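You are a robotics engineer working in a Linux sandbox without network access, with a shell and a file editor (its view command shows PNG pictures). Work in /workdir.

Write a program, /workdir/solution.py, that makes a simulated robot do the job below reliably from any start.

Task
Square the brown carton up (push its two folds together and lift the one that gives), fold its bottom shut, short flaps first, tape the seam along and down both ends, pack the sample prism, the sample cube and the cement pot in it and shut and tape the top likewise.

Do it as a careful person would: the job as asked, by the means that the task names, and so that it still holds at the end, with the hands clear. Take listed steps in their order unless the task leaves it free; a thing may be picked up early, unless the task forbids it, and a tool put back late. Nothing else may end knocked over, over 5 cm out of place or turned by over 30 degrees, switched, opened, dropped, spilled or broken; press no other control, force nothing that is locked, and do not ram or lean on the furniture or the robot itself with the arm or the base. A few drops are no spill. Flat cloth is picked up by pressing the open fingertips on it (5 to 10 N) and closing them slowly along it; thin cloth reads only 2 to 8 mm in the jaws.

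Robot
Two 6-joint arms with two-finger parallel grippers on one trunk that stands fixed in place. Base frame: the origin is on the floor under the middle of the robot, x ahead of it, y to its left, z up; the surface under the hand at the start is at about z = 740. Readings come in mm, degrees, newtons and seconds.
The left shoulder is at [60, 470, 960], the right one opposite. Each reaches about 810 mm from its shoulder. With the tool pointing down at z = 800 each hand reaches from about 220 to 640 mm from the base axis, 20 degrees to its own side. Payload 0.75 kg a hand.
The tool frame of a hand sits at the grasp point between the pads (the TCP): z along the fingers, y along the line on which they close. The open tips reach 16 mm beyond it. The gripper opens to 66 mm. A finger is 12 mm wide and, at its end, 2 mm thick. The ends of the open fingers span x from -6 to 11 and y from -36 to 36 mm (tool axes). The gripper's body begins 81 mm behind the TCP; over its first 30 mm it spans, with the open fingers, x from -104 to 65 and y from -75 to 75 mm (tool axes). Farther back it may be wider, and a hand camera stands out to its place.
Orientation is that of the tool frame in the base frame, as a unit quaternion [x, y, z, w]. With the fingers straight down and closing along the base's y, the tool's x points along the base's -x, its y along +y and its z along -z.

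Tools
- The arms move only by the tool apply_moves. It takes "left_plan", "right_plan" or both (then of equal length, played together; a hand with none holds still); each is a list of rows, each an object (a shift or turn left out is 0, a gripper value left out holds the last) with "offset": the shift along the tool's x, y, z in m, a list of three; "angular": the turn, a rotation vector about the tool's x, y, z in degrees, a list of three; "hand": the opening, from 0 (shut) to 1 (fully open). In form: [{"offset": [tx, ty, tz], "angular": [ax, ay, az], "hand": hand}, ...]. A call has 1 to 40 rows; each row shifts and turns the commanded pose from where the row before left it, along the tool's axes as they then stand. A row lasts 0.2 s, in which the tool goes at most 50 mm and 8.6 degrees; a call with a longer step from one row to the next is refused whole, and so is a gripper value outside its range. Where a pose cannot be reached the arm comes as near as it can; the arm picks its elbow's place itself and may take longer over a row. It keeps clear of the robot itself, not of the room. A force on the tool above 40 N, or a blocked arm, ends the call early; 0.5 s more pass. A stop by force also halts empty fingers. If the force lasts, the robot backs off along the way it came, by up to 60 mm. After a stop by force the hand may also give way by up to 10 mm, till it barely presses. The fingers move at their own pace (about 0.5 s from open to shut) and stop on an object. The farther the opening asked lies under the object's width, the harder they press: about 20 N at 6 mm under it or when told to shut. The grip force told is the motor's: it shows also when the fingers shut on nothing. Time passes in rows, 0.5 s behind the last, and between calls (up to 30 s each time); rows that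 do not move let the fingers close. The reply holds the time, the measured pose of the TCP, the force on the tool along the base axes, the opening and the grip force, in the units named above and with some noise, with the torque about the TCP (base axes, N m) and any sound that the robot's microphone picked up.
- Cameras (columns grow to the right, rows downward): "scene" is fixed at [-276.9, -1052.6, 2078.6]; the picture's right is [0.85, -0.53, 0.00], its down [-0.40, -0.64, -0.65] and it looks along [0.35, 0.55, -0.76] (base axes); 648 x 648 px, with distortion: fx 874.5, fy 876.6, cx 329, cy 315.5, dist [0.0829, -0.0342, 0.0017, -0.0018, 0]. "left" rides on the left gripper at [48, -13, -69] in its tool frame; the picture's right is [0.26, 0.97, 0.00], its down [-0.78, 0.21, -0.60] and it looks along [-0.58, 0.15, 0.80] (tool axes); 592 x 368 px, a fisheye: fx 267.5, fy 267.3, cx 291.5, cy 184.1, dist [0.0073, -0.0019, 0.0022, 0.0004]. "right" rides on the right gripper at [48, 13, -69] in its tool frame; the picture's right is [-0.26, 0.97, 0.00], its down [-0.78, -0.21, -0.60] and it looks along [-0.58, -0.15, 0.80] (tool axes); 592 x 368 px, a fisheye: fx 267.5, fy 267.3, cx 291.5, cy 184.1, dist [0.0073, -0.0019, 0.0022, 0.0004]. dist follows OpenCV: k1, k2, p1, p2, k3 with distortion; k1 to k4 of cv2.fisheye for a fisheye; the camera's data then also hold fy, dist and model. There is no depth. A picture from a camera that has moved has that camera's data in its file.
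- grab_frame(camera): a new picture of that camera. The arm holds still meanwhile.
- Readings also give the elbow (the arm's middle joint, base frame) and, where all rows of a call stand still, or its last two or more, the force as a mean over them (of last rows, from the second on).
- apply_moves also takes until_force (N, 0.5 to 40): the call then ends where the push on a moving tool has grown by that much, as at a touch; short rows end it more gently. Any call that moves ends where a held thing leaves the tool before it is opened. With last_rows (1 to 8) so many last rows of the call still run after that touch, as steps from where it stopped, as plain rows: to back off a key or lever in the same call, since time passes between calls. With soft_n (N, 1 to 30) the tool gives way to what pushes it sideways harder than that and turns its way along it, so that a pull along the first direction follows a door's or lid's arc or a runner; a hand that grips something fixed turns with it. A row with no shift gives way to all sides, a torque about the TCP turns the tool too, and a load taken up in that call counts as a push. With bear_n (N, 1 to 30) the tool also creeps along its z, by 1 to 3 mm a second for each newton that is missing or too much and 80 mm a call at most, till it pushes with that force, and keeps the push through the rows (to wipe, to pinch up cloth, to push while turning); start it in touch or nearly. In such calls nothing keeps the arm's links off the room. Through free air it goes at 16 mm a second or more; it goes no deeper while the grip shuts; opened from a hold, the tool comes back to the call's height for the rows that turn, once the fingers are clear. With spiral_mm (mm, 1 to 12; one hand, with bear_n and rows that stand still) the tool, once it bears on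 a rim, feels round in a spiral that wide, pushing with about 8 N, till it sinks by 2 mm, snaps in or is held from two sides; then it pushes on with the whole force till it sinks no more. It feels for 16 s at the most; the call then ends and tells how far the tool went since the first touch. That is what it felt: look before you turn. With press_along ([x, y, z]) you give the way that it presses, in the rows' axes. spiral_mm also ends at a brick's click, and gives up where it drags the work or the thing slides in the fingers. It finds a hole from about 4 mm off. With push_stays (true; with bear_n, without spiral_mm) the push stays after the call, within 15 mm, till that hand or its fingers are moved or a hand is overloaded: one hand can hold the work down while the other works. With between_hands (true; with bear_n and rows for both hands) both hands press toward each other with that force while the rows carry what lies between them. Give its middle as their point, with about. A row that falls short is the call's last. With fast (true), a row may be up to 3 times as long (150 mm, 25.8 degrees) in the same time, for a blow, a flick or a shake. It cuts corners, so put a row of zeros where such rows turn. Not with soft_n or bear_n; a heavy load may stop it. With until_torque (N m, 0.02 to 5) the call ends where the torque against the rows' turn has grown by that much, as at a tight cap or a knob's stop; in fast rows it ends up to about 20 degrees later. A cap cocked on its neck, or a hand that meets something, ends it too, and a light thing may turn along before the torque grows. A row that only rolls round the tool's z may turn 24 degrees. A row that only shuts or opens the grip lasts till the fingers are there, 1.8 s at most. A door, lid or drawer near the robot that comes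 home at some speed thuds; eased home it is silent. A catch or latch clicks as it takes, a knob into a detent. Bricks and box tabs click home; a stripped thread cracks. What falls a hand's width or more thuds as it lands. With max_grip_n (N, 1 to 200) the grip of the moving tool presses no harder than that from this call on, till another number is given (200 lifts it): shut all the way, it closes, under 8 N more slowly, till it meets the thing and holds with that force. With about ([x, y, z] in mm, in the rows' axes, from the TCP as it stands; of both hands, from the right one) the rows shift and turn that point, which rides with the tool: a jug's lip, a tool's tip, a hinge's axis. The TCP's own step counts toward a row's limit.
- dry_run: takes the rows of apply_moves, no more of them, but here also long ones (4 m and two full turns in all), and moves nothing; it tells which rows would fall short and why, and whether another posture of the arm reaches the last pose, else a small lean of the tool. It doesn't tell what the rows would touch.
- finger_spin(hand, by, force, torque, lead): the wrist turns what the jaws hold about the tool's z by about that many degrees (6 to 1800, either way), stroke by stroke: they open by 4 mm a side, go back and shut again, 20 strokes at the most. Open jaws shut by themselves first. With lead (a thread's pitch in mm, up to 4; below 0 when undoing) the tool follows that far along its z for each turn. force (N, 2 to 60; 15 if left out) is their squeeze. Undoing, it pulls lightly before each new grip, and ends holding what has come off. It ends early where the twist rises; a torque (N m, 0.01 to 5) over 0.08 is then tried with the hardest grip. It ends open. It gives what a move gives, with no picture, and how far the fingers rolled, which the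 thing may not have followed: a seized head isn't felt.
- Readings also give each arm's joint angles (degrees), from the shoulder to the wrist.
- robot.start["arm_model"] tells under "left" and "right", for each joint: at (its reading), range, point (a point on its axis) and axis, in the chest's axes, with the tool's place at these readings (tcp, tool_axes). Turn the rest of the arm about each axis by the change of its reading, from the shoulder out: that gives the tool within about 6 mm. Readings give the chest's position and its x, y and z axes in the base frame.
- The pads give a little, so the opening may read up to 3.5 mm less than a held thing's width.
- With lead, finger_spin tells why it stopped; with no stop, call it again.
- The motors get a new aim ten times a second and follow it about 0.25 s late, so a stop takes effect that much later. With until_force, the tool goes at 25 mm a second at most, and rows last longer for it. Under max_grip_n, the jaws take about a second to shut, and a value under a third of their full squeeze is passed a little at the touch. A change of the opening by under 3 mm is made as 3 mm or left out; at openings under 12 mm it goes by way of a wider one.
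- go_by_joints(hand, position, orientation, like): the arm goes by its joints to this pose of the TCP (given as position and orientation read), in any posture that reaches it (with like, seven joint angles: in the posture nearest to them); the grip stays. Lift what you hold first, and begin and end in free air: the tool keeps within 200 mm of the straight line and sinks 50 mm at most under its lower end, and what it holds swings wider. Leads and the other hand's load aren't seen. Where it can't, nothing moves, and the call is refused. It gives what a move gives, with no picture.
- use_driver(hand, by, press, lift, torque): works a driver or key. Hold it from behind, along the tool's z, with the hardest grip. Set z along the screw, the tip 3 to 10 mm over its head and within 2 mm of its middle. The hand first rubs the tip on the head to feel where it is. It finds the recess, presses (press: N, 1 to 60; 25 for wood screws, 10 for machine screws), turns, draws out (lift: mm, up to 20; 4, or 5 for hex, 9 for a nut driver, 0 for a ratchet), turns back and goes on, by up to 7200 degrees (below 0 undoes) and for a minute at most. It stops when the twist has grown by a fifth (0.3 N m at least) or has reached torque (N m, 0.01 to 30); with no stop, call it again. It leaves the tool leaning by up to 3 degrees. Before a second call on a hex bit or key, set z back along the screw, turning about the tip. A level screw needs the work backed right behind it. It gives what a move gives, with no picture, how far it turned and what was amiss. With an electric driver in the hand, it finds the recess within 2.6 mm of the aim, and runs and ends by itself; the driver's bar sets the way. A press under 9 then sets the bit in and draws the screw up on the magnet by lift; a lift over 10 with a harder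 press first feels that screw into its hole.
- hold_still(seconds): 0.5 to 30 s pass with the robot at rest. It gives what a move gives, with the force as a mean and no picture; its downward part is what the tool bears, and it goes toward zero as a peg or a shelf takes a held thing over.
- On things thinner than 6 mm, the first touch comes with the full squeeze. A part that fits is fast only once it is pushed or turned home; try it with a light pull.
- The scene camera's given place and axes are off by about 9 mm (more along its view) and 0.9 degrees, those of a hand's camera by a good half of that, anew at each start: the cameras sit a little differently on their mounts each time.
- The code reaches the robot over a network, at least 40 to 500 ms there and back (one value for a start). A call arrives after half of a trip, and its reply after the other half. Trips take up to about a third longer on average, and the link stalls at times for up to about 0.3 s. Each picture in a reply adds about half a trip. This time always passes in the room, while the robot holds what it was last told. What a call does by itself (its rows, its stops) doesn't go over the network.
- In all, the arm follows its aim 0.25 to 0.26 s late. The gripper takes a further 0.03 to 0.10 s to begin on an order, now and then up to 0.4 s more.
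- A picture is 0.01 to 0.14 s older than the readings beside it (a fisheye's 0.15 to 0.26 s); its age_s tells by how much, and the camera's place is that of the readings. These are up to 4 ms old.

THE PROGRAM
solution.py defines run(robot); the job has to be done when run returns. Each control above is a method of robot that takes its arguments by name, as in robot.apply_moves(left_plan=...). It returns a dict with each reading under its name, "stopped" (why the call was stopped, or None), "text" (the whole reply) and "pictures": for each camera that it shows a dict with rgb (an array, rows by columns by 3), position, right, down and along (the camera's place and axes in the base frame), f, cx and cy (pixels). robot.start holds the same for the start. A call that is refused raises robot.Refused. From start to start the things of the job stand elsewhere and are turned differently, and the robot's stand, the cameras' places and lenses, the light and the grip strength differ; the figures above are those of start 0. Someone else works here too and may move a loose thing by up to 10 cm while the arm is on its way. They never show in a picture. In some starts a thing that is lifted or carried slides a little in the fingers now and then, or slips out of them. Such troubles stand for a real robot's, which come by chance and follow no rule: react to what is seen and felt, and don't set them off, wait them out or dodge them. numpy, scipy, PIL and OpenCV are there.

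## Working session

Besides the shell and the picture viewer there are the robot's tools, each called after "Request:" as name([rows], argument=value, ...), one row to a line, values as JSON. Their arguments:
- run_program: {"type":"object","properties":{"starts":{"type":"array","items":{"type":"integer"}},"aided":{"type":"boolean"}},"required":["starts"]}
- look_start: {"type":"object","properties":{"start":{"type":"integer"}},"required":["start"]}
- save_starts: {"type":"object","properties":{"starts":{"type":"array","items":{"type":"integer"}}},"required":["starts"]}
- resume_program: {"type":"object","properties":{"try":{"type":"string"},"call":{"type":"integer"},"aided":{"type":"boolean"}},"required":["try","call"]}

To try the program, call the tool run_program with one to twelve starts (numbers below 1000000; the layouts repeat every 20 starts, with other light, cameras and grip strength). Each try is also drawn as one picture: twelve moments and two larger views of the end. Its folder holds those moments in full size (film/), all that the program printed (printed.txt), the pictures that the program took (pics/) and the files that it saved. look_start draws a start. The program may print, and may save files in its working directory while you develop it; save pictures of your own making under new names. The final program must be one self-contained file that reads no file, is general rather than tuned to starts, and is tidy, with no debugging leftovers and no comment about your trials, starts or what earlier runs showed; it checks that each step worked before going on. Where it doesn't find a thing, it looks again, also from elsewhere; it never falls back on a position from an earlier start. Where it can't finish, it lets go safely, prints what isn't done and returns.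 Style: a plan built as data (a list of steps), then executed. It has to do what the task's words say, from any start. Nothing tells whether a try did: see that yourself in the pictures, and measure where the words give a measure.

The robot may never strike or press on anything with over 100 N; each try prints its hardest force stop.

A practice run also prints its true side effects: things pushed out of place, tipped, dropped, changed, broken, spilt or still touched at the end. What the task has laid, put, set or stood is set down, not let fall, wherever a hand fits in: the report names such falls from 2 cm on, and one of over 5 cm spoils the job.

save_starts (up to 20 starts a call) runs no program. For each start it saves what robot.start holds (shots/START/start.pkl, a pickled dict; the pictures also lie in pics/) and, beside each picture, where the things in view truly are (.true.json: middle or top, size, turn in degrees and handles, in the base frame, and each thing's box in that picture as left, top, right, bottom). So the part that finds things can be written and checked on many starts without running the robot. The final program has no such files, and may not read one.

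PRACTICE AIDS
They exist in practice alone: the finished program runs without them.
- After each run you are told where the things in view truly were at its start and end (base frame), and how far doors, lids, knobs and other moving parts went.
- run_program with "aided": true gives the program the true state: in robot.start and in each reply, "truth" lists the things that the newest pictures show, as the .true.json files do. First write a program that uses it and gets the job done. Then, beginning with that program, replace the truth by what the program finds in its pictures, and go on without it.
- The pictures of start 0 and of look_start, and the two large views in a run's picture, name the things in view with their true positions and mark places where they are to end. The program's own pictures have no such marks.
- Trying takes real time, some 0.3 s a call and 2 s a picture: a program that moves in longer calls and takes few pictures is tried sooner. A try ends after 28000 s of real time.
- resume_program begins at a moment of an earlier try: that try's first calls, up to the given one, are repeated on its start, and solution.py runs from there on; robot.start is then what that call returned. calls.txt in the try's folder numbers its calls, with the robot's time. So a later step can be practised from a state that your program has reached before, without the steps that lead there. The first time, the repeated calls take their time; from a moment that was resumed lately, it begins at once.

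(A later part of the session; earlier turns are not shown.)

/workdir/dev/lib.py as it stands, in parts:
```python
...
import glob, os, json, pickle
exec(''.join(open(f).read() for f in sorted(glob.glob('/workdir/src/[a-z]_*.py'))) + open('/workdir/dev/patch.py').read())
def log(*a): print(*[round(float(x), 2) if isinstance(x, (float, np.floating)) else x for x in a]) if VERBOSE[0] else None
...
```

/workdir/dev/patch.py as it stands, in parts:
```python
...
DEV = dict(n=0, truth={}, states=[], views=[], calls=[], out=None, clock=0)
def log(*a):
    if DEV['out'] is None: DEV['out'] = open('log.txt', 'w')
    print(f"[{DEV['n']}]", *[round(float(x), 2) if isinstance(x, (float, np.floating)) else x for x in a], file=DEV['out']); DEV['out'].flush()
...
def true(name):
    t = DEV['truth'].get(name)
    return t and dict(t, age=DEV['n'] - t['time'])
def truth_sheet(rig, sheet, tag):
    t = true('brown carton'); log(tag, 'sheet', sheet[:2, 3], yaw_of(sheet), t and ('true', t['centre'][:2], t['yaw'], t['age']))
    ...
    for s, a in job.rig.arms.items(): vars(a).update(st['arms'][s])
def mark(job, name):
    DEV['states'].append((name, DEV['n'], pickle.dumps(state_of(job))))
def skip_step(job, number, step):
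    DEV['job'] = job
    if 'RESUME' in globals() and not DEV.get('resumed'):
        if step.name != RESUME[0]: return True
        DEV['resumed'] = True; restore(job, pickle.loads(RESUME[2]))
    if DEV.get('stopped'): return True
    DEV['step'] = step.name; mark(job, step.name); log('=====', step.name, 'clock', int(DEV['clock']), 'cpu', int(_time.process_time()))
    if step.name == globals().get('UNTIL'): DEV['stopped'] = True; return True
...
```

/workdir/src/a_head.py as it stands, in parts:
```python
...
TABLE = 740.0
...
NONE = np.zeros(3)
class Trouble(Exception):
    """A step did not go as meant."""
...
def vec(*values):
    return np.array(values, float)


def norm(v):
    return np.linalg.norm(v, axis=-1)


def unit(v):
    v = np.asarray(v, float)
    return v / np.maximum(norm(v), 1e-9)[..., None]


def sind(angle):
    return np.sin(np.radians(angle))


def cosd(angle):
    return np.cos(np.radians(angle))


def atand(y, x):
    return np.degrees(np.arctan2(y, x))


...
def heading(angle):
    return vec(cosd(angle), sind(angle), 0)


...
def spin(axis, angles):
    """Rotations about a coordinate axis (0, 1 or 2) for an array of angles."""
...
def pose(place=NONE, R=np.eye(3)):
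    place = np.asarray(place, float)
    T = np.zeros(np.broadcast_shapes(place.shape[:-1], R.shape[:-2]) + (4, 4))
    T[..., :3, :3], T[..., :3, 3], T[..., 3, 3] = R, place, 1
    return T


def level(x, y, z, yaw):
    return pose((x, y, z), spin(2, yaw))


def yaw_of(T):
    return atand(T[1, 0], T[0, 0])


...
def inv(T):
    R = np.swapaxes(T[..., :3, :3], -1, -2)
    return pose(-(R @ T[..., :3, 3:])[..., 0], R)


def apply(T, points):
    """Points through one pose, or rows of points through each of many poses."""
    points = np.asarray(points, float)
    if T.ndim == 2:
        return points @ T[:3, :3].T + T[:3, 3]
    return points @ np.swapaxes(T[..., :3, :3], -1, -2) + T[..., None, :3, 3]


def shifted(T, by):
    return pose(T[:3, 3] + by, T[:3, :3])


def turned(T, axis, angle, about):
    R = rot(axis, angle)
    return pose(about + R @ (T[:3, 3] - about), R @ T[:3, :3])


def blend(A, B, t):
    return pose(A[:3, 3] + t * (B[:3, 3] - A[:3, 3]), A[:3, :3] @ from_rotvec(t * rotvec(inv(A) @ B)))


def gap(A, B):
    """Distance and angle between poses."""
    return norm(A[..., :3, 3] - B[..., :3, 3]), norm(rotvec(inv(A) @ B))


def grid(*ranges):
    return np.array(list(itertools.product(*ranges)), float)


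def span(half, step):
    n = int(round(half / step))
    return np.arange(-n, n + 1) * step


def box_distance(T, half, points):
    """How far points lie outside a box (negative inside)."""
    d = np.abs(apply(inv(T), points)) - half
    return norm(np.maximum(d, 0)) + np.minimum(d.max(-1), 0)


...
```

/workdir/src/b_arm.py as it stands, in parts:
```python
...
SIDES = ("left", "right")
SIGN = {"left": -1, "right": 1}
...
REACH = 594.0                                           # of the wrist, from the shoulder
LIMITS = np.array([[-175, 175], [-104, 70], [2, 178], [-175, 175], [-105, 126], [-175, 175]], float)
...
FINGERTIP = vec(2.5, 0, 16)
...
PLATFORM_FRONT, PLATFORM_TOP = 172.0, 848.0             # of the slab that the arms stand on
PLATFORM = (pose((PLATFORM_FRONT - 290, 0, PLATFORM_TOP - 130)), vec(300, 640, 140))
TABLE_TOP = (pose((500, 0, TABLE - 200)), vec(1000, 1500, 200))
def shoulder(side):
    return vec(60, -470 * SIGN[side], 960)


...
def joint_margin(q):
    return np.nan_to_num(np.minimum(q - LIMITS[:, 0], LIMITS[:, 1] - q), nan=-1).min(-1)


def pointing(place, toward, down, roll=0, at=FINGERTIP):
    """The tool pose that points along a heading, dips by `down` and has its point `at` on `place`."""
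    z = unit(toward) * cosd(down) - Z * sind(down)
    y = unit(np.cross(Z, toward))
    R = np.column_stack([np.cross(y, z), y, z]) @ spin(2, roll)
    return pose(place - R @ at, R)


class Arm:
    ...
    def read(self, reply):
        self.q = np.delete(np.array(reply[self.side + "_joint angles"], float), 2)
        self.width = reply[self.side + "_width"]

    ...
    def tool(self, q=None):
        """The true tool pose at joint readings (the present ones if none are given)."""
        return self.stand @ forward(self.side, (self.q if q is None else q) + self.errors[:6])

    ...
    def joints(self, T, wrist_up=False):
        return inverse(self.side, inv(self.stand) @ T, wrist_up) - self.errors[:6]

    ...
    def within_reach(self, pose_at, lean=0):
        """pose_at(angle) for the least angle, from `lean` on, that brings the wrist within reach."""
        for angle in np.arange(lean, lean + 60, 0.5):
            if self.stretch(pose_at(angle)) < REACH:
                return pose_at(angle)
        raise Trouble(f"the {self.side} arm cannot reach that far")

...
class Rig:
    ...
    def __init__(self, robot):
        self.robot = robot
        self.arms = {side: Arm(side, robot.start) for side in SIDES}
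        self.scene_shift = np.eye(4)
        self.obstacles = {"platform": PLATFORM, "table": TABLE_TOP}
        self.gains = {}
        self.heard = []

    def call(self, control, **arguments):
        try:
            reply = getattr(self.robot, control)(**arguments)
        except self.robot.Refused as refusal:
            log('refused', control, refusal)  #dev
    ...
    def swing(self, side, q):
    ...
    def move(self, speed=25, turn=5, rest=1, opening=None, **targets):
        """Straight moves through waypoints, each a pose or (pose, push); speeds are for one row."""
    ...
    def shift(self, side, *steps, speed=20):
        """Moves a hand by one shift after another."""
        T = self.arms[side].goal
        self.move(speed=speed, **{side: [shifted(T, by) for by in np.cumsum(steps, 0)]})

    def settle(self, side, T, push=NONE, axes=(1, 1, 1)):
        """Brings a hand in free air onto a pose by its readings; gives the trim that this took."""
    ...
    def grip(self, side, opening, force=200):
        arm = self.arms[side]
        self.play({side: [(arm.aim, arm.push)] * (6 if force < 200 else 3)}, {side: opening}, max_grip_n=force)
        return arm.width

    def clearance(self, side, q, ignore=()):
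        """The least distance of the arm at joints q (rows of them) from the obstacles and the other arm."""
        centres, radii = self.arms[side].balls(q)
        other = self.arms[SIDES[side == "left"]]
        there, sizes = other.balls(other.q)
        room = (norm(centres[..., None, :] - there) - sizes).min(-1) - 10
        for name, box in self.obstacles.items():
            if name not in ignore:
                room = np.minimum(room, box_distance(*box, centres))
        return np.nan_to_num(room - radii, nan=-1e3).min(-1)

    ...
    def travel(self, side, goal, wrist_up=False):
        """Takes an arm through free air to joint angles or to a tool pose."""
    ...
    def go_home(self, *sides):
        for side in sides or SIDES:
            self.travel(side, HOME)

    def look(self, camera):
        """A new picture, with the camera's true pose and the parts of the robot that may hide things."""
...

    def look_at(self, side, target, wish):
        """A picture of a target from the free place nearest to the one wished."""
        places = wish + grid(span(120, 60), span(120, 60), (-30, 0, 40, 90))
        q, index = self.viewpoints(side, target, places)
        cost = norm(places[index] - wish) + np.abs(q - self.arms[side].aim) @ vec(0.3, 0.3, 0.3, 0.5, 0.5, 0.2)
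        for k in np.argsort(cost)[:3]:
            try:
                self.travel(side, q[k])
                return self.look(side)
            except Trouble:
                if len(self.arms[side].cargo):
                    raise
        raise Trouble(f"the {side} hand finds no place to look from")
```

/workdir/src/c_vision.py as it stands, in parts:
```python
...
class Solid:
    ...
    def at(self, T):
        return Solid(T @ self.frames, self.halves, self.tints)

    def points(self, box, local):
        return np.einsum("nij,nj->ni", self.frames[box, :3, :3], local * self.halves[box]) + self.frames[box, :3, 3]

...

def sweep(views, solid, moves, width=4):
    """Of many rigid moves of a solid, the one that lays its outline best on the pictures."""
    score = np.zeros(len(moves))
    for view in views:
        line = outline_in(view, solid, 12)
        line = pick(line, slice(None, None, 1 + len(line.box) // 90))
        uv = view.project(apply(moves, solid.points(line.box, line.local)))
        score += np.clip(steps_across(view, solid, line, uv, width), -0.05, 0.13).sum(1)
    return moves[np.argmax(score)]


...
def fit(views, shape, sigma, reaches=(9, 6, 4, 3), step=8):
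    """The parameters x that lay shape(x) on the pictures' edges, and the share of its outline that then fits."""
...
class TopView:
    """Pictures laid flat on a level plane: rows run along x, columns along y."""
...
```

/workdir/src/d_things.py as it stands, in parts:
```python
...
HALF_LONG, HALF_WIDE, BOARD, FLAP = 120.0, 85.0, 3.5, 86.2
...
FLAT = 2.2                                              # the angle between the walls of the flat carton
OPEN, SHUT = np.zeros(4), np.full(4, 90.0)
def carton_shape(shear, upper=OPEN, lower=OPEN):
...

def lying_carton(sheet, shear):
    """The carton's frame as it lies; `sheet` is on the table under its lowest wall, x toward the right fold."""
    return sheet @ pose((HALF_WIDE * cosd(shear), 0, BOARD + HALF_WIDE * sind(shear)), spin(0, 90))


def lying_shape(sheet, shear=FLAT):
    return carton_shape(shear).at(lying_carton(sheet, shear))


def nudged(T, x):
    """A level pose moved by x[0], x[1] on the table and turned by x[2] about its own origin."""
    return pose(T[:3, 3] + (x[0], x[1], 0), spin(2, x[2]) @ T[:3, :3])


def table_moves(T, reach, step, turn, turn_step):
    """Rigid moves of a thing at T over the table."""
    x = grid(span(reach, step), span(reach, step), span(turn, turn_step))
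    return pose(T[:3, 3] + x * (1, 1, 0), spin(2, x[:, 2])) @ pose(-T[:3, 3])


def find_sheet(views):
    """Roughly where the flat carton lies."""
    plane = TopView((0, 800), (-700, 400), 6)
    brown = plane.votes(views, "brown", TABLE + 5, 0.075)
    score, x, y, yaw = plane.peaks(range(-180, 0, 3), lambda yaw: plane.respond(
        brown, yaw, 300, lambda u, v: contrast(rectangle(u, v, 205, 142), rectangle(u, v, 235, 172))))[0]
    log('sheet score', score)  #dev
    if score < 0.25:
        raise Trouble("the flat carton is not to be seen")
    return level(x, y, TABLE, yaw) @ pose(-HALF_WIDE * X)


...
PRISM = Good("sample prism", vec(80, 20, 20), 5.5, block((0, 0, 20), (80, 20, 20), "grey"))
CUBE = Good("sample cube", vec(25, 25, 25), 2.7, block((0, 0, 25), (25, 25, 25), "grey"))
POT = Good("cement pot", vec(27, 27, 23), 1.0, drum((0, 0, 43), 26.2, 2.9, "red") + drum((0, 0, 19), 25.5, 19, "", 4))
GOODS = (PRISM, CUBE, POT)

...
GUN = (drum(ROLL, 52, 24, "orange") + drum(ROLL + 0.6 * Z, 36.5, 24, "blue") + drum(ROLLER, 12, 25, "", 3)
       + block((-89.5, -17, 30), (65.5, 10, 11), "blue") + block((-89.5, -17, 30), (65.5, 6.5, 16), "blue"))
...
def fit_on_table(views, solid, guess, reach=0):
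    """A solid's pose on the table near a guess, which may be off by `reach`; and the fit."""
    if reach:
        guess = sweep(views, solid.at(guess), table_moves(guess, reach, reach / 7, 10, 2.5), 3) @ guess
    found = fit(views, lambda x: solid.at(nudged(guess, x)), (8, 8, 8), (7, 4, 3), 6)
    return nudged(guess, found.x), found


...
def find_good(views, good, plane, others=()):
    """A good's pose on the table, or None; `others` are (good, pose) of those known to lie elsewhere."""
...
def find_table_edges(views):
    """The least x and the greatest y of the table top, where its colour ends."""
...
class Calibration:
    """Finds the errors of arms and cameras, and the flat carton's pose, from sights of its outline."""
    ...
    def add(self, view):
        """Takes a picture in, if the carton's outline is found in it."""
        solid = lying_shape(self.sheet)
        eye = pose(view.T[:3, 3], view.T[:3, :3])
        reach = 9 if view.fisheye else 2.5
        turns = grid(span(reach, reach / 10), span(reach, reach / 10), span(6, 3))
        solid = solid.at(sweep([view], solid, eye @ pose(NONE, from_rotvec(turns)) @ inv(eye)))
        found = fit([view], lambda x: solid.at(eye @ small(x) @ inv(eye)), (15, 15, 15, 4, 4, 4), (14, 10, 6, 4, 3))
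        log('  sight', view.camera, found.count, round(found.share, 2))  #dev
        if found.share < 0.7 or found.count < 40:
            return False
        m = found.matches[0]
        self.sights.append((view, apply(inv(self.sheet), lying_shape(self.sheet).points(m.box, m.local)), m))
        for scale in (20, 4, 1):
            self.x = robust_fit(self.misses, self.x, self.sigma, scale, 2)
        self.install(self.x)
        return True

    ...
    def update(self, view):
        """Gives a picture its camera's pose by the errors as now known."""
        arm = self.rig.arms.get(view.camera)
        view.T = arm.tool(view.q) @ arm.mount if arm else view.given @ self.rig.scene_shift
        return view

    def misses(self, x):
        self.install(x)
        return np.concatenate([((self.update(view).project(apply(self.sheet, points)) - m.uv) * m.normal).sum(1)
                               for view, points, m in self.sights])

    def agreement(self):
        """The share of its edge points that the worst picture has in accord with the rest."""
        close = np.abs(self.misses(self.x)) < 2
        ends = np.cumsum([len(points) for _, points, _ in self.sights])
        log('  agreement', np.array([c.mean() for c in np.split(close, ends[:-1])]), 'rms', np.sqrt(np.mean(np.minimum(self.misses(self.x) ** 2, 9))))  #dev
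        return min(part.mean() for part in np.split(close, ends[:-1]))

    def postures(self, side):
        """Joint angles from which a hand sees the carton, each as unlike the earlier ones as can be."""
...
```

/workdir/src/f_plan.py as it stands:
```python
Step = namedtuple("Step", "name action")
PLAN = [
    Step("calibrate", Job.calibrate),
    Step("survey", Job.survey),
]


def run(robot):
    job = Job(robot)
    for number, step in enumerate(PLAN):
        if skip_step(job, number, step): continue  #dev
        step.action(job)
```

View /workdir/tmp/s.png

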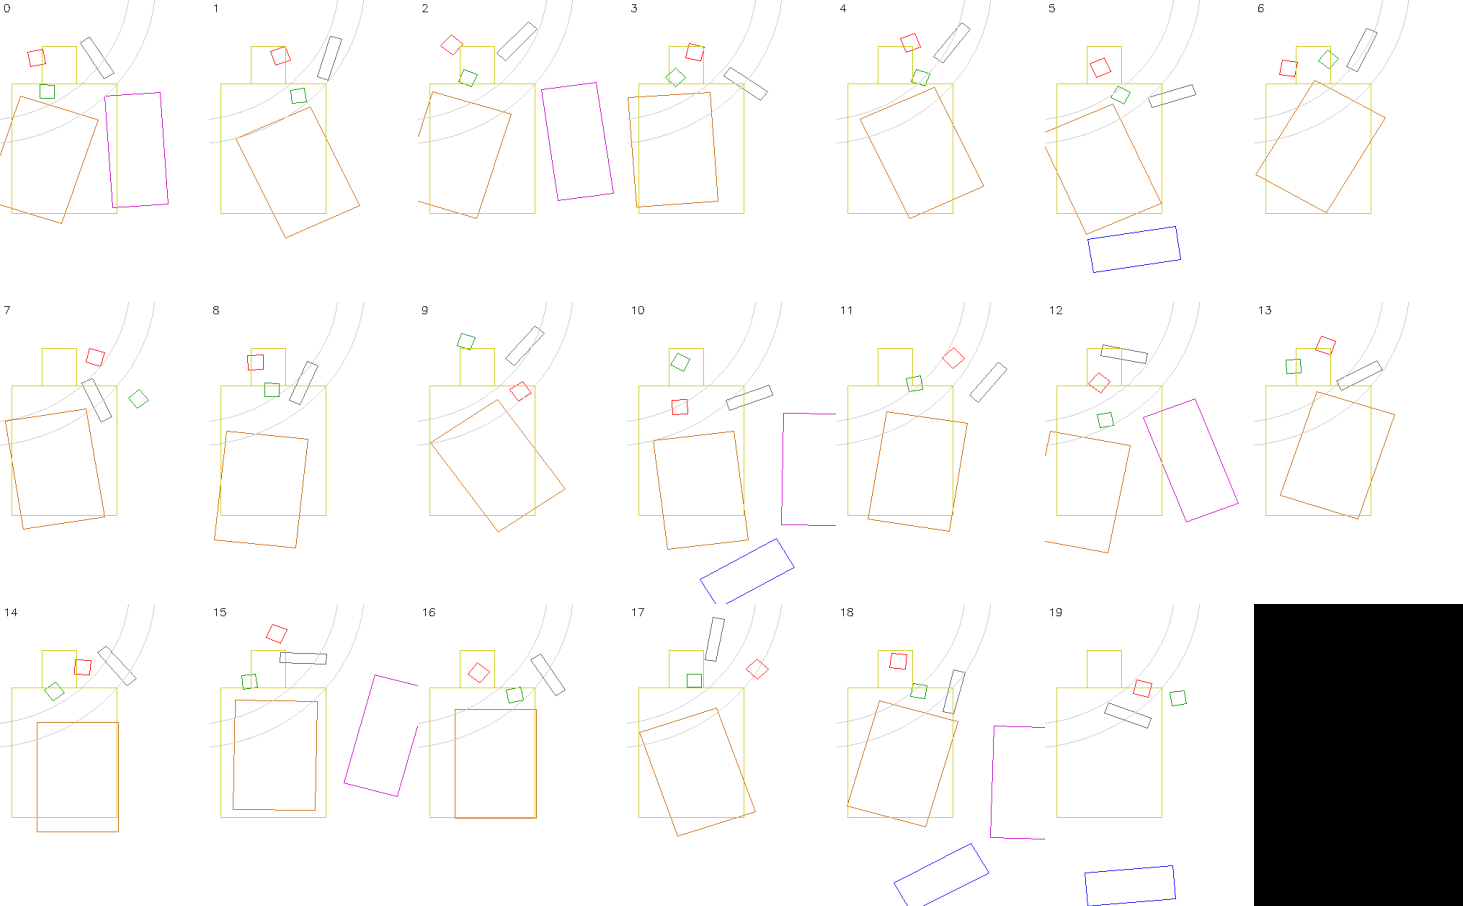

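```bash
cd /workdir; cp -r src tmp/src_064; git -C /workdir status >/dev/null 2>&1 || true
python3 - <<'E'
import re
def sub(f,a,b,n=1):
    s=open(f).read(); assert s.count(a)>=1,(f,a); open(f,'w').write(s.replace(a,b) if n==0 else s.replace(a,b,n))
f='src/b_arm.py'
sub(f,'''        self.obstacles = {"platform": PLATFORM, "table": TABLE_TOP}
        self.gains = {}
        self.heard = []
''','''        self.gains = {}
        self.heard = []

    def obstacles(self):
        """Boxes to keep clear of, by name: each a pose and half sizes."""
        return {"platform": PLATFORM, "table": TABLE_TOP}
''')
sub(f,'self.obstacles.items()','self.obstacles().items()')
f='src/c_vision.py'
sub(f,'''    def points(self, box, local):''','''    def bounds(self, T):
        """The box round this solid when it is at T."""
        reach = (np.abs(self.frames[:, :3, :3]) @ self.halves[..., None])[..., 0]
        low, high = (self.frames[:, :3, 3] - reach).min(0), (self.frames[:, :3, 3] + reach).max(0)
        return T @ pose((low + high) / 2), (high - low) / 2

    def points(self, box, local):''')
sub(f,'''def sweep(views, solid, moves, width=4):
    """Of many rigid moves of a solid, the one that lays its outline best on the pictures."""
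    score = np.zeros(len(moves))
    for view in views:
''','''def sweep(views, solid, moves, spacing=0):
    """Of many rigid moves of a solid, `spacing` apart, the one that lays its outline best on the pictures."""
    score = np.zeros(len(moves))
    for view in views:
        width = max(3.5, 0.8 * spacing * view.focal[0] / norm(solid.frames[:, :3, 3].mean(0) - view.T[:3, 3]))
''')
f='src/d_things.py'
sub(f,'''def lying_carton(sheet, shear):
    """The carton's frame as it lies; `sheet` is on the table under its lowest wall, x toward the right fold."""
    return sheet @ pose((HALF_WIDE * cosd(shear), 0, BOARD + HALF_WIDE * sind(shear)), spin(0, 90))


def lying_shape(sheet, shear=FLAT):
    return carton_shape(shear).at(lying_carton(sheet, shear))


''','')
sub(f,'''def find_sheet(views):
    """Roughly where the flat carton lies."""''','''class Carton(namedtuple("Carton", "base stance shear upper lower", defaults=("lying", FLAT, OPEN, OPEN))):
    """The carton: `base` is on the table under its middle or, as it lies, under its lowest wall's."""

    @property
    def frame(self):
        if self.stance == "lying":
            return self.base @ pose((HALF_WIDE * cosd(self.shear), 0, BOARD + HALF_WIDE * sind(self.shear)), spin(0, 90))
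        return self.base @ pose({"bottom up": 141.5, "upright": 58.0}[self.stance] * Z)

    @property
    def along(self):
        return self.base[:3, 0]

    @property
    def solid(self):
        return carton_shape(self.shear, self.upper, self.lower).at(self.frame)

    @property
    def bounds(self):
        return carton_shape(self.shear, self.upper, self.lower).bounds(self.frame)

    def varied(self, x):
        return self._replace(base=nudged(self.base, x), shear=self.shear + x[3], upper=self.upper + x[4:])

    def fitted(self, views, reach):
        """The carton as the pictures show it within `reach` of here, and the fit."""
        carton = self
        for far, turn in ((reach, 30), (18, 6))[reach <= 18:]:
            moves = table_moves(carton.frame, far, far / 9, turn, turn / 4)
            carton = carton._replace(base=sweep(views, carton.solid, moves, far / 9) @ carton.base)
        loose = 0.01 if self.shear == FLAT else 6
        found = fit(views, lambda x: carton.varied(x).solid, [8, 8, 4] + [loose] * 5)
        return (carton.varied(found.x) if loose > 1 else carton._replace(base=nudged(carton.base, found.x))), found


def find_sheet(views):
    """Roughly where the flat carton lies."""''')
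sub(f,'table_moves(guess, reach, reach / 7, 10, 2.5), 3) @ guess','table_moves(guess, reach, reach / 7, 10, 2.5), reach / 7) @ guess')
sub(f,'solid = lying_shape(self.sheet)','solid = Carton(self.sheet).solid')
sub(f,'lying_shape(self.sheet).points','Carton(self.sheet).solid.points')
sub(f,'''        log('  agreement', np.array([c.mean() for c in np.split(close, ends[:-1])]), 'rms', np.sqrt(np.mean(np.minimum(self.misses(self.x) ** 2, 9))))  #dev
        return min(part.mean() for part in np.split(close, ends[:-1]))''','''        return np.array([part.mean() for part in np.split(close, ends[:-1])])''')
sub(f,'The share of its edge points that the worst picture has in accord with the rest.','For each picture, the share of its edge points that are in accord with the rest.')
sub(f,'''        log('  sight', view.camera, found.count, round(found.share, 2))  #dev
''','')
E
rm src/f_plan.py
cat > src/e_job.py <<'E'
# ------------------------------------------------------------------------------ what is known

GOODS_PLANE = TopView((190, 760), (-200, 440), 3)
# Where the cameras look for the goods and for the gun, and from above where.
GOODS_OUTLOOKS = (((320, 20), (300, 50)), ((310, 230), (290, 240)), ((530, 240), (480, 260)),
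                  ((560, 50), (470, 120)), ((430, 140), (390, 170)))
GUN_OUTLOOKS = (((450, -560), (400, -500)), ((450, -620), (400, -700)))


class Job(Rig):
    """The rig with what is known of the things."""

    def __init__(self, robot):
        super().__init__(robot)
        self.left, self.right = self.arms.values()
        self.unknown = {}                               # regions in which things may stand unseen
        self.edges = None                               # the table's least x and greatest y
        self.carton = None
        self.places = {}                                # of the goods on the table
        self.packed = {}                                # of the goods in the carton, in its base's frame
        self.gun = self.gun_home = None                 # where the gun lies, and where it lay at first
        self.holds = {}                                 # of held things, in the tool frame

    def obstacles(self):
        boxes = {**super().obstacles(), **self.unknown}
        boxes.update({good.name: good.solid.bounds(self.places[good.name]) for good in GOODS if good.name in self.places})
        if self.carton:
            boxes["carton"] = self.carton.bounds
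        if self.gun is not None:
            boxes["gun"] = GUN.bounds(self.gun)
        return boxes

    def spot(self, stance):
        """The base pose at which both arms can work on the carton in a stance."""
        x = np.clip(self.edges[0] + 85, 332, 345)
        if stance == "lying":
            gun, half = GUN.bounds(self.gun_home)
            return level(x, np.clip(gun[1, 3] + np.abs(gun[1, :3]) @ half + 355, -140, -70), TABLE, -90)
        return level(x, -130, TABLE, -90) if stance == "bottom up" else level(x - 3, -80, TABLE, -90)

    def tour(self, side, outlooks, attempt):
        """Pictures of the table from above; each further attempt looks from other places."""
        aside = 70 * min(attempt, 1) * heading(100 + 130 * attempt)
        views = [self.look("scene")]
        for target, wish in outlooks:
            try:
                views.append(self.look_at(side, vec(*target, TABLE), vec(*wish, 1065) + aside))
            except Trouble:
                continue
        return views

    def find_goods(self, goods):
        for good in goods:
            self.places.pop(good.name, None)
        self.unknown["low"] = (pose((500, 0, TABLE)), vec(500, 900, 60))
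        for attempt in range(3):
            views = self.tour("left", GOODS_OUTLOOKS, attempt)
            self.edges = self.edges or find_table_edges(views)
            for good in goods:
                others = [(other, self.places[other.name]) for other in GOODS if other.name in self.places]
                if good.name not in self.places and (place := find_good(views, good, GOODS_PLANE, others)) is not None:
                    self.places[good.name] = place
                    truth_place(good.name, place)  #dev
            missing = [good.name for good in goods if good.name not in self.places]
            if not missing:
                del self.unknown["low"]
                return
        raise Trouble(f"the {' and the '.join(missing)} cannot be found")

    def find_gun(self):
        for attempt in range(3):
            place = find_gun(self.tour("right", GUN_OUTLOOKS, attempt))
            if place is not None:
                self.gun = place
                truth_place('blue tape gun', place)  #dev
                return
        raise Trouble("the tape gun cannot be found")

    def measure_carton(self, *hands, guesses=None):
        """Measures the carton with the scene camera and the cameras of hands, as they stand."""
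        views = [self.look(camera) for camera in ("scene",) + hands]
        for reach, guess in itertools.product((18, 130), guesses or [self.carton]):
            carton, found = guess.fitted(views, reach)
            truth_carton(carton, found, reach, hands)  #dev
            if found.share > 0.72 and found.count > 25:
                self.carton = carton
                return
        raise Trouble("the carton is not to be seen as expected")

    def look_round_carton(self, sides=SIDES, guesses=None):
        """Measures the carton from well above its ends."""
        centre = (guesses or [self.carton])[0].frame[:3, 3]
        for attempt in range(2):
            for side in sides:
                self.face(side, centre, centre + (60 * attempt, -(230 - 70 * attempt) * SIGN[side], 300))
            try:
                return self.measure_carton(*sides, guesses=guesses)
            except Trouble:
                if attempt:
                    raise

    def approach(self, poses, opening=0, wrist_up=False):
        """Takes hands to poses(carton), and measures the carton from there until it stays as expected."""
        for _ in range(3):
            before, targets = self.carton.frame, poses(self.carton)
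            for side, T in targets.items():
                if abs(self.arms[side].width / 66 - opening) > 0.1:
                    self.grip(side, opening)
                self.travel(side, T, wrist_up)
            try:
                self.measure_carton(*targets)
            except Trouble:
                self.look_round_carton(tuple(targets))
                continue
            distance, angle = gap(before, self.carton.frame)
            if distance < 15 and angle < 6:
                return
        raise Trouble("the carton does not stay in its place")


def calibrate(job):
    """Finds the flat carton, and by many looks at it the errors of arms and cameras."""
    job.unknown["beyond"] = (pose((650, 0, 870)), vec(200, 900, 140))
    for side, arm in job.arms.items():
        job.swing(side, np.maximum(arm.q - (0, 12, 0, 0, 0, 0), LIMITS[:, 0] + 5))
    job.go_home()
    views = [job.look("scene")]
    for side in SIDES:
        views.append(job.look_at(side, vec(380, -180 - 60 * SIGN[side], TABLE), vec(300, -180 - 150 * SIGN[side], 1180)))
        job.go_home(side)
    sheet = find_sheet(views[:1] * 2 + views)
    far = apply(sheet, grid((-120, 290), (142,), (0,)))[:, 0].max()
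    job.unknown = {"beyond": (pose((far + 300, -250, 870)), vec(300, 350, 140)), "low": (pose((500, 0, TABLE)), vec(500, 900, 60))}
    calibration = Calibration(job, sheet)
    for view in views:
        calibration.add(calibration.update(view))
    for side in SIDES:
        sights = 0
        for q in itertools.islice(calibration.postures(side), 18):
            try:
                job.travel(side, q)
            except Trouble:
                continue
            sights += calibration.add(job.look(side))
            if sights == 10:
                break
        job.go_home(side)
        if sights < 6:
            raise Trouble(f"the {side} camera has too few sights of the carton")
    calibration.add(job.look("scene"))
    agreement = calibration.agreement()
    log('agreement', agreement.min(), agreement.mean(), len(agreement), 'errors', job.left.errors, job.right.errors, calibration.x[36:])  #dev
    if min(agreement[0], agreement[-1], np.percentile(agreement, 15)) < 0.7:
        raise Trouble("the sights of the carton disagree")
    job.carton = Carton(calibration.sheet)
    truth_carton(job.carton)  #dev


def survey(job):
    job.find_goods(GOODS)
    job.go_home("left")
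    job.find_gun()
    job.gun_home = job.gun
    job.go_home("right")


E
python3 - <<'E'
def sub(f,a,b):
    s=open(f).read(); assert s.count(a)==1,(f,a,s.count(a)); open(f,'w').write(s.replace(a,b))
f='/workdir/src/b_arm.py'
sub(f,'''    def look_at(self, side, target, wish):
        """A picture of a target from the free place nearest to the one wished."""''','''    def face(self, side, target, wish):
        """Turns a hand's camera to a target, from the free place nearest to the one wished."""''')
sub(f,'''                self.travel(side, q[k])
                return self.look(side)
''','''                return self.travel(side, q[k])
''')
sub(f,'''finds no place to look from")
''','''finds no place to look from")

    def look_at(self, side, target, wish):
        self.face(side, target, wish)
        return self.look(side)
''')
sub('/workdir/src/d_things.py','GOODS = (PRISM, CUBE, POT)','GOODS = (POT, PRISM, CUBE)')
E
cat > src/f_goods.py <<'E'
# --------------------------------------------------------------------------------------- goods

LIFT_REACH = {PRISM.name: 520, CUBE.name: 610, POT.name: 630}   # from the left shoulder
PAD_POINT = vec(2, 0, 0)


def reach_of(place):
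    return norm(place[..., :2, 3] - shoulder("left")[:2])


def footprint(good, place):
    """Points round a good's foot, for one pose or many."""
    a, b = good.half[:2]
    if good is POT:
        return apply(place, [a * heading(angle) for angle in range(0, 360, 30)])
    return apply(place, [(u, v, 0) for u in np.linspace(-a, a, int(a / 12) + 1) for v in (-b, 0, b)])


def room_from(boxes, points):
    """How far each set of points stays from all the boxes."""
    return np.min([box_distance(*box, points).min(-1) for box in boxes] + [np.full(points.shape[:-2], 1e3)], 0)


def other_things(job, good):
    return [box for name, box in job.obstacles().items() if name in ("carton", "gun", *job.places) and name != good.name]


def pull_of(good, place):
    """The shift that brings a good near enough to be lifted."""
    excess = reach_of(place) - LIFT_REACH[good.name]
    return unit((shoulder("left") - place[:3, 3]) * (1, 1, 0)) * (excess + 20) * (excess > 0)


def lane_of(good, place):
    """Boxes that cover a good's way as it is pulled in."""
    return [good.solid.bounds(shifted(place, t * pull_of(good, place))) for t in np.linspace(0, 1, 8)]


def working_room(job):
    """Boxes on the table that the carton and the hands at its ends will need."""
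    x = job.spot("upright")[0, 3]
    boxes = [(pose((x, 100, TABLE)), vec(62, 125, 50)), (pose((x, -200, TABLE)), vec(190, 285, 50))]
    return boxes + [Carton(base).bounds for base in sheet_path(job)]


def free_spot(job, good, avoid):
    """The nearest place at which a good can be set down and taken again, outside boxes to avoid if there is any."""
    place = job.places[good.name]
    turns = range(-90, 90, 15) if good is PRISM else (0,)
    x = grid(range(220, 660, 10), range(60, 400, 10), turns)
    bearing = atand(x[:, 1] - shoulder("left")[1], x[:, 0] - shoulder("left")[0])
    spots = pose(x * (1, 1, 0) + TABLE * Z, spin(2, bearing + x[:, 2]))
    spots = spots[(reach_of(spots) > 290) & (reach_of(spots) < LIFT_REACH[good.name] - 12)]
    points = footprint(good, spots)
    edge = np.minimum(points[..., 0].min(1) - max(job.edges[0], PLATFORM_FRONT + 40), job.edges[1] - points[..., 1].max(1))
    shortfall = 30 * np.maximum(0, 32 - room_from(other_things(job, good), points)) + 30 * np.maximum(0, 18 - edge)
    for weight, boxes in avoid:
        shortfall += weight * np.clip(14 - room_from(boxes, points), 0, 60)
    return spots[np.argmin(shortfall + 0.1 * norm(spots[:, :3, 3] - place[:3, 3]))]


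def grasps_of(job, good, lean):
    """Poses in which the left hand can take a good, the best first."""
    place, arm, rated = job.places[good.name], job.left, []
    outward = unit((place[:3, 3] - shoulder("left")) * (1, 1, 0))
    for turn in range(0, 360, {PRISM.name: 180, CUBE.name: 90, POT.name: 30}[good.name]):
        toward, top = heading(yaw_of(place) + turn), place[:3, 3] + (2 * good.half[2] - 4) * Z
        try:
            T = arm.within_reach(lambda angle: pointing(top, toward, 90 - angle, at=PAD_POINT), lean)
        except Trouble:
            continue
        q = arm.joints(T)
        if joint_margin(q) > 5 and toward @ outward > -0.35:
            room = job.clearance("left", q, ignore=(good.name, "table", "beyond"))
            rated.append((min(room, 12) + 4 * toward @ outward + 60 * -T[2, 2], T))
    if not rated:
        raise Trouble(f"the {good.name} is out of reach")
    return max(rated, key=lambda r: r[0])[1]


def look_again(job, good, reach=14):
    """Measures a good with the left camera as it stands, or else searches for it; gives how far off it was."""
    before = job.places[good.name]
    place, found = fit_on_table([job.look("left")], good.solid, before, reach)
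    truth_place(good.name, place, found)  #dev
    if found.share > 0.5 and found.count >= 14:
        job.places[good.name] = place
        return gap(before, place)[0]
    job.find_goods([good])
    return np.inf


def hover_over(job, good, target):
    """Takes the left hand over target(), a pose that depends on the good's place, till the good is seen to stay."""
    for _ in range(4):
        job.travel("left", shifted(target(), -65 * target()[:3, 2]))
        if look_again(job, good) < 10:
            return target()
    raise Trouble(f"the {good.name} does not stay in its place")


def pull_in(job, good):
    """Draws a good that is too far out to be lifted toward the arm, with the fingertips on its top."""
    def on_top(part=0.0, above=0.0):
        place = job.places[good.name]
        pull = pull_of(good, place)
        outward = unit((place[:3, 3] - shoulder("left")) * (1, 1, 0))
        point = place[:3, 3] + (2 * good.half[2] + above) * Z + 5 * outward + part * pull
        return job.left.within_reach(lambda lean: pointing(point, outward, 88 - lean))

    job.grip("left", 0)
    hover_over(job, good, on_top)
    pull = pull_of(good, job.places[good.name])
    trim = job.settle("left", on_top(0, 8), axes=(1, 1, 0))
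    job.move(speed=8, left=(shifted(on_top(), trim), -8 * Z))
    job.move(speed=8, left=[(shifted(on_top(part), trim), 3.5 * unit(pull) - 8 * Z) for part in np.linspace(0, 1, 6)])
    job.move(speed=8, left=[on_top(1), on_top(1, 70)])
    job.places[good.name] = shifted(job.places[good.name], pull)
    look_again(job, good, 28)


def take(job, good, lean=0):
    """Lifts a good with the left hand."""
    arm = job.left
    job.grip("left", 1)
    T = hover_over(job, good, lambda: grasps_of(job, good, lean))
    if reach_of(job.places[good.name]) > LIFT_REACH[good.name] + 15:
        raise Trouble(f"the {good.name} lies too far out to be lifted")
    trim = job.settle("left", shifted(T, -26 * T[:3, 2]))
    job.settle("left", shifted(T, trim))
    job.grip("left", 0)
    if abs(job.grip("left", 0) - 2 * good.half[1] + 2) > 5:
        raise Trouble(f"the hand has missed the {good.name}")
    hold = inv(arm.tool()) @ job.places.pop(good.name)
    job.holds["left"] = (good.name, hold)
    centres = apply(hold, [(u, 0, good.half[2]) for u in span(good.half[0] - good.half[1], 30)])
    arm.load, arm.cargo = (good.weight, centres.mean(0)), np.column_stack([centres, [1.3 * good.half[1]] * len(centres)])
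    job.shift("left", 80 * Z, speed=12)
    truth_hold(job, good)  #dev


def release(job, T):
    """Lowers the left hand to T, where what it holds stands, and lets go gently."""
    arm = job.left
    trim = job.settle("left", shifted(T, 14 * Z))
    job.move(speed=4, left=shifted(T, trim - 2 * Z))
    arm.load = (0.0, NONE)
    job.move(rest=2, left=shifted(T, trim - 2 * Z))
    for opening in np.linspace(arm.width / 66 + 0.1, 1, 3):
        job.grip("left", min(opening, 1))
    arm.cargo = np.zeros((0, 4))
    del job.holds["left"]


def set_aside(job, good, avoid):
    """Carries a good to a free place on the table."""
    spot = free_spot(job, good, avoid)
    log('  aside', good.name, spot[:2, 3], yaw_of(spot))  #dev
    take(job, good)
    hold = job.holds["left"][1]
    targets = [spot @ pose(NONE, spin(2, turn)) @ inv(hold) for turn in range(0, 360, 180 if good is PRISM else 90)]
    outward = unit((spot[:3, 3] - shoulder("left")) * (1, 1, 0))
    T = min(targets, key=lambda T: T[:3, 0] @ outward)
    T = job.left.within_reach(lambda lean: turned(T, np.cross(outward, Z), lean, spot[:3, 3]))
    job.travel("left", shifted(T, 80 * Z))
    release(job, T)
    job.places[good.name] = T @ hold
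    job.places[good.name] = level(*job.places[good.name][:2, 3], TABLE, yaw_of(T @ hold))
    job.shift("left", -70 * T[:3, 2])
    look_again(job, good)


def arrange(job, goods, needed):
    """Brings goods within lifting reach, and all goods out of the needed boxes."""
    for _ in range(12):
        lying = [good for good in GOODS if good.name in job.places]
        far = [good for good in lying if pull_of(good, job.places[good.name]).any()]
        lanes = {good.name: lane_of(good, job.places[good.name]) for good in far}

        def within(boxes, good, margin):
            return room_from(boxes, footprint(good, job.places[good.name])) < margin

        def lanes_but(good):
            return [box for name, lane in lanes.items() if name != good.name for box in lane]

        wanted = [good for good in far if good.name in [g.name for g in goods] or within(needed, good, 0)]
        free = [good for good in far if not any(within(lanes[good.name], other, 8) for other in lying if other is not good)]
        near = [good for good in lying if good.name not in lanes]
        blocking = [good for good in near if wanted and within(lanes_but(good), good, 8)]
        in_the_way = [good for good in near if within(needed, good, 0)]
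        if wanted and free:
            pull_in(job, free[0])
        elif blocking or in_the_way:
            good = max(blocking or in_the_way, key=lambda g: g.half[0])
            set_aside(job, good, [(10, lanes_but(good)), (2, needed)])
        elif wanted:
            pull_in(job, min(wanted, key=lambda g: reach_of(job.places[g.name])))
        else:
            return
    raise Trouble("the goods cannot be brought out of the way")


def make_room(job):
    job.find_goods([good for good in GOODS if good.name not in job.places]) if len(job.places) < len(GOODS) else None
    arrange(job, GOODS, working_room(job))
    job.go_home("left")


E
cat > src/g_carton.py <<'E'
# -------------------------------------------------------------------------------------- carton

def sheet_path(job):
    """Base poses through which the flat carton can slide to its spot, well clear of the gun."""
    start, goal = job.carton.base, job.spot("lying")
    middle = pose(HALF_WIDE * X)
    A, B = start @ middle, goal @ middle
    rim = [(u, v, 0) for u in np.linspace(-120, 290, 15) for v in (-142, -70, 0, 70, 142)]
    rated = []
    for left, early in itertools.product((0, 30, 60), (0, 0.5, 1)):
        via = pose(A[:3, 3] + (0.5 + early / 2) * (B[:3, 3] - A[:3, 3]) + left * Y, blend(A, B, 0.5 - early / 2)[:3, :3])
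        path = [blend(P, Q, t) @ inv(middle) for P, Q in ((A, via), (via, B)) for t in (0.25, 0.5, 0.75, 1)]
        room = room_from([GUN.bounds(job.gun)], apply(np.array(path), rim)).min()
        rated.append((min(room, 15) - 0.03 * left - early, [start] + path))
    return max(rated, key=lambda r: r[0])[1]


def slide_grips(job, path):
    """For each hand that can follow, its poses with the fingertips on the flat carton along a path."""
    grips = {}
    for side, offsets in (("left", (-85, -45, 0)), ("right", (250, 210, 170))):
        arm, rated = job.arms[side], []
        for u, v, down in itertools.product(offsets, (0, -35, 35), (70, 60, 50, 43)):
            points = apply(np.array(path), [(u, v, 10)])[:, 0]
            toward = unit((points.mean(0) - shoulder(side)) * (1, 1, 0))
            poses = np.array([pointing(point, toward, down) for point in points])
            q = arm.joints(poses)
            if max(map(arm.stretch, poses)) < REACH and joint_margin(q).min() > 5 and points[:, 0].min() > job.edges[0] + 12:
                room = job.clearance(side, q, ignore=("carton", "table", "beyond")).min()
                rated.append((min(room, 15) + 0.2 * down - 0.03 * abs(u - offsets[0]) - 0.03 * abs(v), poses))
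        if rated:
            grips[side] = max(rated, key=lambda r: r[0])[1]
    if not grips:
        raise Trouble("the flat carton is out of reach")
    return grips


def slide_into_place(job):
    """Slides the flat carton to where both hands can work on it."""
    for _ in range(6):
        off = job.carton.base[:3, 3] - job.spot("lying")[:3, 3]
        if -5 < off[0] < 10 and abs(off[1]) < 12 and gap(job.carton.base, job.spot("lying"))[1] < 2.5:
            return
        job.approach(lambda _: {side: shifted(poses[0], 70 * Z) for side, poses in slide_grips(job, sheet_path(job)).items()})
        path = sheet_path(job)
        grips = slide_grips(job, path)
        job.move(**{side: [shifted(poses[0], 8 * Z)] for side, poses in grips.items()})
        job.move(speed=8, **{side: (poses[0], -7 * Z) for side, poses in grips.items()})
        job.move(speed=10, turn=3, **{side: [(B, 3.3 * unit(B[:3, 3] - A[:3, 3]) - 7 * Z) for A, B in zip(poses, poses[1:])]
                                      for side, poses in grips.items()})
        job.move(speed=10, **{side: [(poses[-1], -3 * Z), shifted(poses[-1], 5 * Z), shifted(poses[-1], 90 * Z)]
                              for side, poses in grips.items()})
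        job.carton = job.carton._replace(base=path[-1])
        job.measure_carton(*grips)
    raise Trouble("the flat carton does not come to its place")


SQUEEZE_HEIGHTS = (10.2, 9, 11.5, 8, 12.5)              # of the fingertip that is to lift the right fold
# The right wall's angle and the squeeze between the folds, in stages after each of which the lift is checked.
RAISING = (((5, 15), (10, 14), (15, 12), (20, 10)), ((30, 8), (40, 6)), ((50, 5), (60, 4), (70, 3), (78, 3)))


def at_left_fold(carton, u, z):
    return pointing(apply(carton.base, (u, 0, z)), carton.along, 50, roll=-90)


def at_right_fold(carton, u, z, down=70):
    return pointing(apply(carton.base, (u, 0, z)), -carton.along, down, roll=90)


def on_arc(angle, radius=170):
    """Where the right fold is, along and above the base, with the right wall raised by an angle."""
    return 122 + radius * cosd(angle), 4.5 + radius * sind(angle)


def raise_fold(job, height):
    """Pushes the two folds together and lifts the right one; tells whether it came up."""
    carton = job.carton
    along, stop = carton.along, at_left_fold(carton, -122, 0)
    job.move(left=at_left_fold(carton, -146, 14), right=at_right_fold(carton, 312, 22))
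    job.settle("left", at_left_fold(carton, -134, 3))
    trim = job.settle("right", at_right_fold(carton, 299, height), axes=(0, 0, 1))
    pusher = shifted(at_right_fold(carton, 292, height), trim)
    job.move(speed=8, rest=2, left=(at_left_fold(carton, -122, 1), 2 * along), right=(pusher, -2 * along))
    job.move(speed=8, left=(stop, 2 * along - 6 * Z))
    job.move(speed=8, rest=3, left=(stop, 15 * along - 6 * Z), right=(pusher, -15 * along))
    log('  squeeze', height, apply(inv(carton.base), job.left.tip), apply(inv(carton.base), job.right.tip))  #dev
    for stage in RAISING:
        left, right = [], []
        for angle, force in stage:
            u, z = on_arc(angle)
            line = unit((u + 120) * along + (z - 4) * Z)
            left.append((stop, force * (line @ along) * along - 6 * Z))
            right.append((at_right_fold(carton, u, z, 70 - angle / 10), -force * line))
        job.move(speed=8, left=left, right=right)
        miss = norm(job.right.tip - job.left.tip) - norm(apply(right[-1][0], FINGERTIP) - apply(stop, FINGERTIP))
        log('  raised', angle, 'miss', miss, apply(inv(carton.base), job.left.tip), apply(inv(carton.base), job.right.tip), true('right wall'))  #dev
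        if not -12 < miss < 10:
            job.move(speed=8, left=at_left_fold(carton, -126, 4), right=at_right_fold(carton, u + 40, z, 70 - angle / 10))
            return False
    return True


def square_up(job):
    """Opens the flat carton to a tube, and bends its walls on beyond square so that they stay there."""
    for height in SQUEEZE_HEIGHTS:
        slide_into_place(job)
        job.approach(lambda carton: {"left": at_left_fold(carton, -150, 90), "right": at_right_fold(carton, 315, 100)})
        if raise_fold(job, height):
            break
        job.move(**{side: shifted(arm.goal, 100 * Z) for side, arm in job.arms.items()})
        job.measure_carton(*SIDES)
    else:
        raise Trouble("the right fold does not come up")
    carton = job.carton

    def leading(angle, radius=170):
        return at_right_fold(carton, *on_arc(angle, radius), 62 + (angle - 90) / 5)

    job.move(speed=8, right=(leading(88), -carton.along - 6 * Z))
    job.move(speed=20, left=[at_left_fold(carton, u, z) for u, z in ((-140, 20), (-160, 100), (-260, 230))])
    job.move(speed=8, rest=3, right=[(leading(angle), -carton.along - 3 * Z) for angle in (100, 110, 120, 128, 135)])
    job.move(speed=8, right=[(leading(angle, 172), -Z) for angle in range(125, 60, -10)])
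    job.shift("right", 70 * Z + 30 * carton.along)
    job.carton = carton._replace(shear=78)
    job.look_round_carton()
    if abs(job.carton.shear - 90) > 25:
        raise Trouble("the carton has not stayed open")


def pinch(place, along, roll, down, spread=0, force=0):
    """Both hands' poses and pushes with the fingertips on the short walls, to either side of a place."""
    return {side: (pointing(place + sign * (124 + spread) * along, -sign * along, down, roll * sign), -sign * force * along)
            for side, sign in SIGN.items()}


def turn_between_hands(job, point, rolls, down, opening, pivot, goal):
    """Lifts the carton by a point on its short walls, turns it away from the robot and sets it down as `goal`."""
    def hands(*stops):
        legs = [pinch(place, along, roll, down, spread, force) for place, along, roll, spread, force in stops]
        return {side: [leg[side] for leg in legs] for side in SIDES}

    def waiting(carton):
        poses = pinch(apply(carton.frame, point) + 130 * Z, carton.along, rolls[0], down, 55)
        return {side: T for side, (T, _) in poses.items()}

    job.approach(waiting, opening, wrist_up=True)
    start, along, force = apply(job.carton.frame, point), job.carton.along, 9.5
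    job.move(**hands((start, along, rolls[0], 40, 0)))
    job.measure_carton(*SIDES)
    start, along = apply(job.carton.frame, point), job.carton.along
    job.move(speed=6, rest=2, **hands((start, along, rolls[0], 12, 0), (start, along, rolls[0], 0, 0), (start, along, rolls[0], 0, force)))
    log('  pinched', job.left.tip - start, job.right.tip - start)  #dev
    turn = goal.base[:3, :3] @ spin(0, rolls[0] - rolls[1]) @ job.carton.base[:3, :3].T
    end = goal.frame[:3, 3] + turn @ (start - job.carton.frame[:3, 3]) * (1, 0, 1)
    pivot = vec(pivot[0], (start[1] + end[1]) / 2, pivot[1])
    job.carton = None
    job.move(speed=14, **hands((start + 35 * Z, along, rolls[0], 0, force), (pivot, goal.along, rolls[0], 0, force),
                               (pivot, goal.along, rolls[1], 0, force), (end + 28 * Z, goal.along, rolls[1], 0, force)))
    log('  turned', job.left.tip - end, job.right.tip - end)  #dev
    job.move(speed=5, rest=2, **hands((end - 4 * Z, goal.along, rolls[1], 0, force)))
    job.move(speed=6, **hands((end - 4 * Z, goal.along, rolls[1], 0, 0), (end, goal.along, rolls[1], 25, 0)))
    job.move(**hands((end + 190 * Z, goal.along, rolls[1], 50, 0)))
    job.carton = goal
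    job.look_round_carton()


def stand_bottom_up(job):
    point = vec(28 * cosd(job.carton.shear) / sind(job.carton.shear), 28, 0)
    turn_between_hands(job, point, (-90, 0), 0, 1, (350, 942), Carton(job.spot("bottom up"), "bottom up", 86))


def turn_upright(job):
    goal = Carton(job.spot("upright"), "upright", 180 - job.carton.shear, OPEN, SHUT)
    turn_between_hands(job, -38 * Z, (-85, 95), 5, 0, (352, 915), goal)


E
cat > src/z_plan.py <<'E'
# ---------------------------------------------------------------------------------------- plan

Step = namedtuple("Step", "name action arguments", defaults=((),))
PLAN = [
    Step("calibrate", calibrate),
    Step("survey", survey),
    Step("make room", make_room),
    Step("square", square_up),
    Step("stand", stand_bottom_up),
]


def run(robot):
    job = Job(robot)
    for number, step in enumerate(PLAN):
        if skip_step(job, number, step): continue  #dev
        step.action(job, *step.arguments)
E
python3 - <<'E'
s=open('/workdir/dev/patch.py').read()
a=s.index('def truth_sheet'); b=s.index('def mark')
s=s[:a]+'''def brief(name):
    t = true(name)
    return t and ' '.join(f'{k[:4]} {t[k]}' for k in ('centre', 'yaw', 'tilt', 'now') if k in t) + (f" OLD{t['age']}" if t['age'] else '')
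def flaps(end):
    return [(lambda t: t and (str(int(t['now'])) + '?' * bool(t['age'])))(true(f'{w} {end} flap')) for w in ('front', 'right', 'back', 'left')]
def truth_place(name, place, found=None):
    log('  seen', name, place[:2, 3], yaw_of(place), found and (found.count, round(found.share, 2)), '| true', brief(name))
def truth_hold(job, good):
    T = job.left.tool() @ job.holds['left'][1]; log('  held', good.name, apply(T, good.half[2] * Z), 'width', job.left.width, '| true', brief(good.name))
def truth_carton(c, found=None, reach=None, hands=''):
    near = c.solid.frames[0 if c.stance != 'upright' else 2, :3, 3]; w = true('right wall')
    log('  carton', c.stance, c.base[:2, 3], yaw_of(c.base), 'shear', c.shear, np.round(c.upper).astype(int), found and (reach, ''.join(h[0] for h in hands), found.count, round(found.share, 2)), 'front wall', np.round(near), '| true', brief('brown carton'), w and w['now'], *flaps('top' if c.stance == 'upright' else 'bottom'))
def state_of(job):
    keep = {k: v for k, v in vars(job).items() if k not in ('robot', 'arms', 'left', 'right')}
    return dict(job=dict(keep, carton=job.carton and tuple(job.carton)), arms={s: dict(vars(a)) for s, a in job.arms.items()}, n=DEV['n'], truth=DEV['truth'])
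def restore(job, st):
    vars(job).update(st['job']); job.carton = job.carton and Carton(*job.carton); DEV['n'] = st['n']; DEV['truth'] = st['truth']
    for s, a in job.arms.items(): vars(a).update(st['arms'][s])
'''+s[b:]
open('/workdir/dev/patch.py','w').write(s)
E
dev/build && python3 -c "
exec(open('/workdir/dev/lib.py').read()); print('ok')"
```

```text
ok
```

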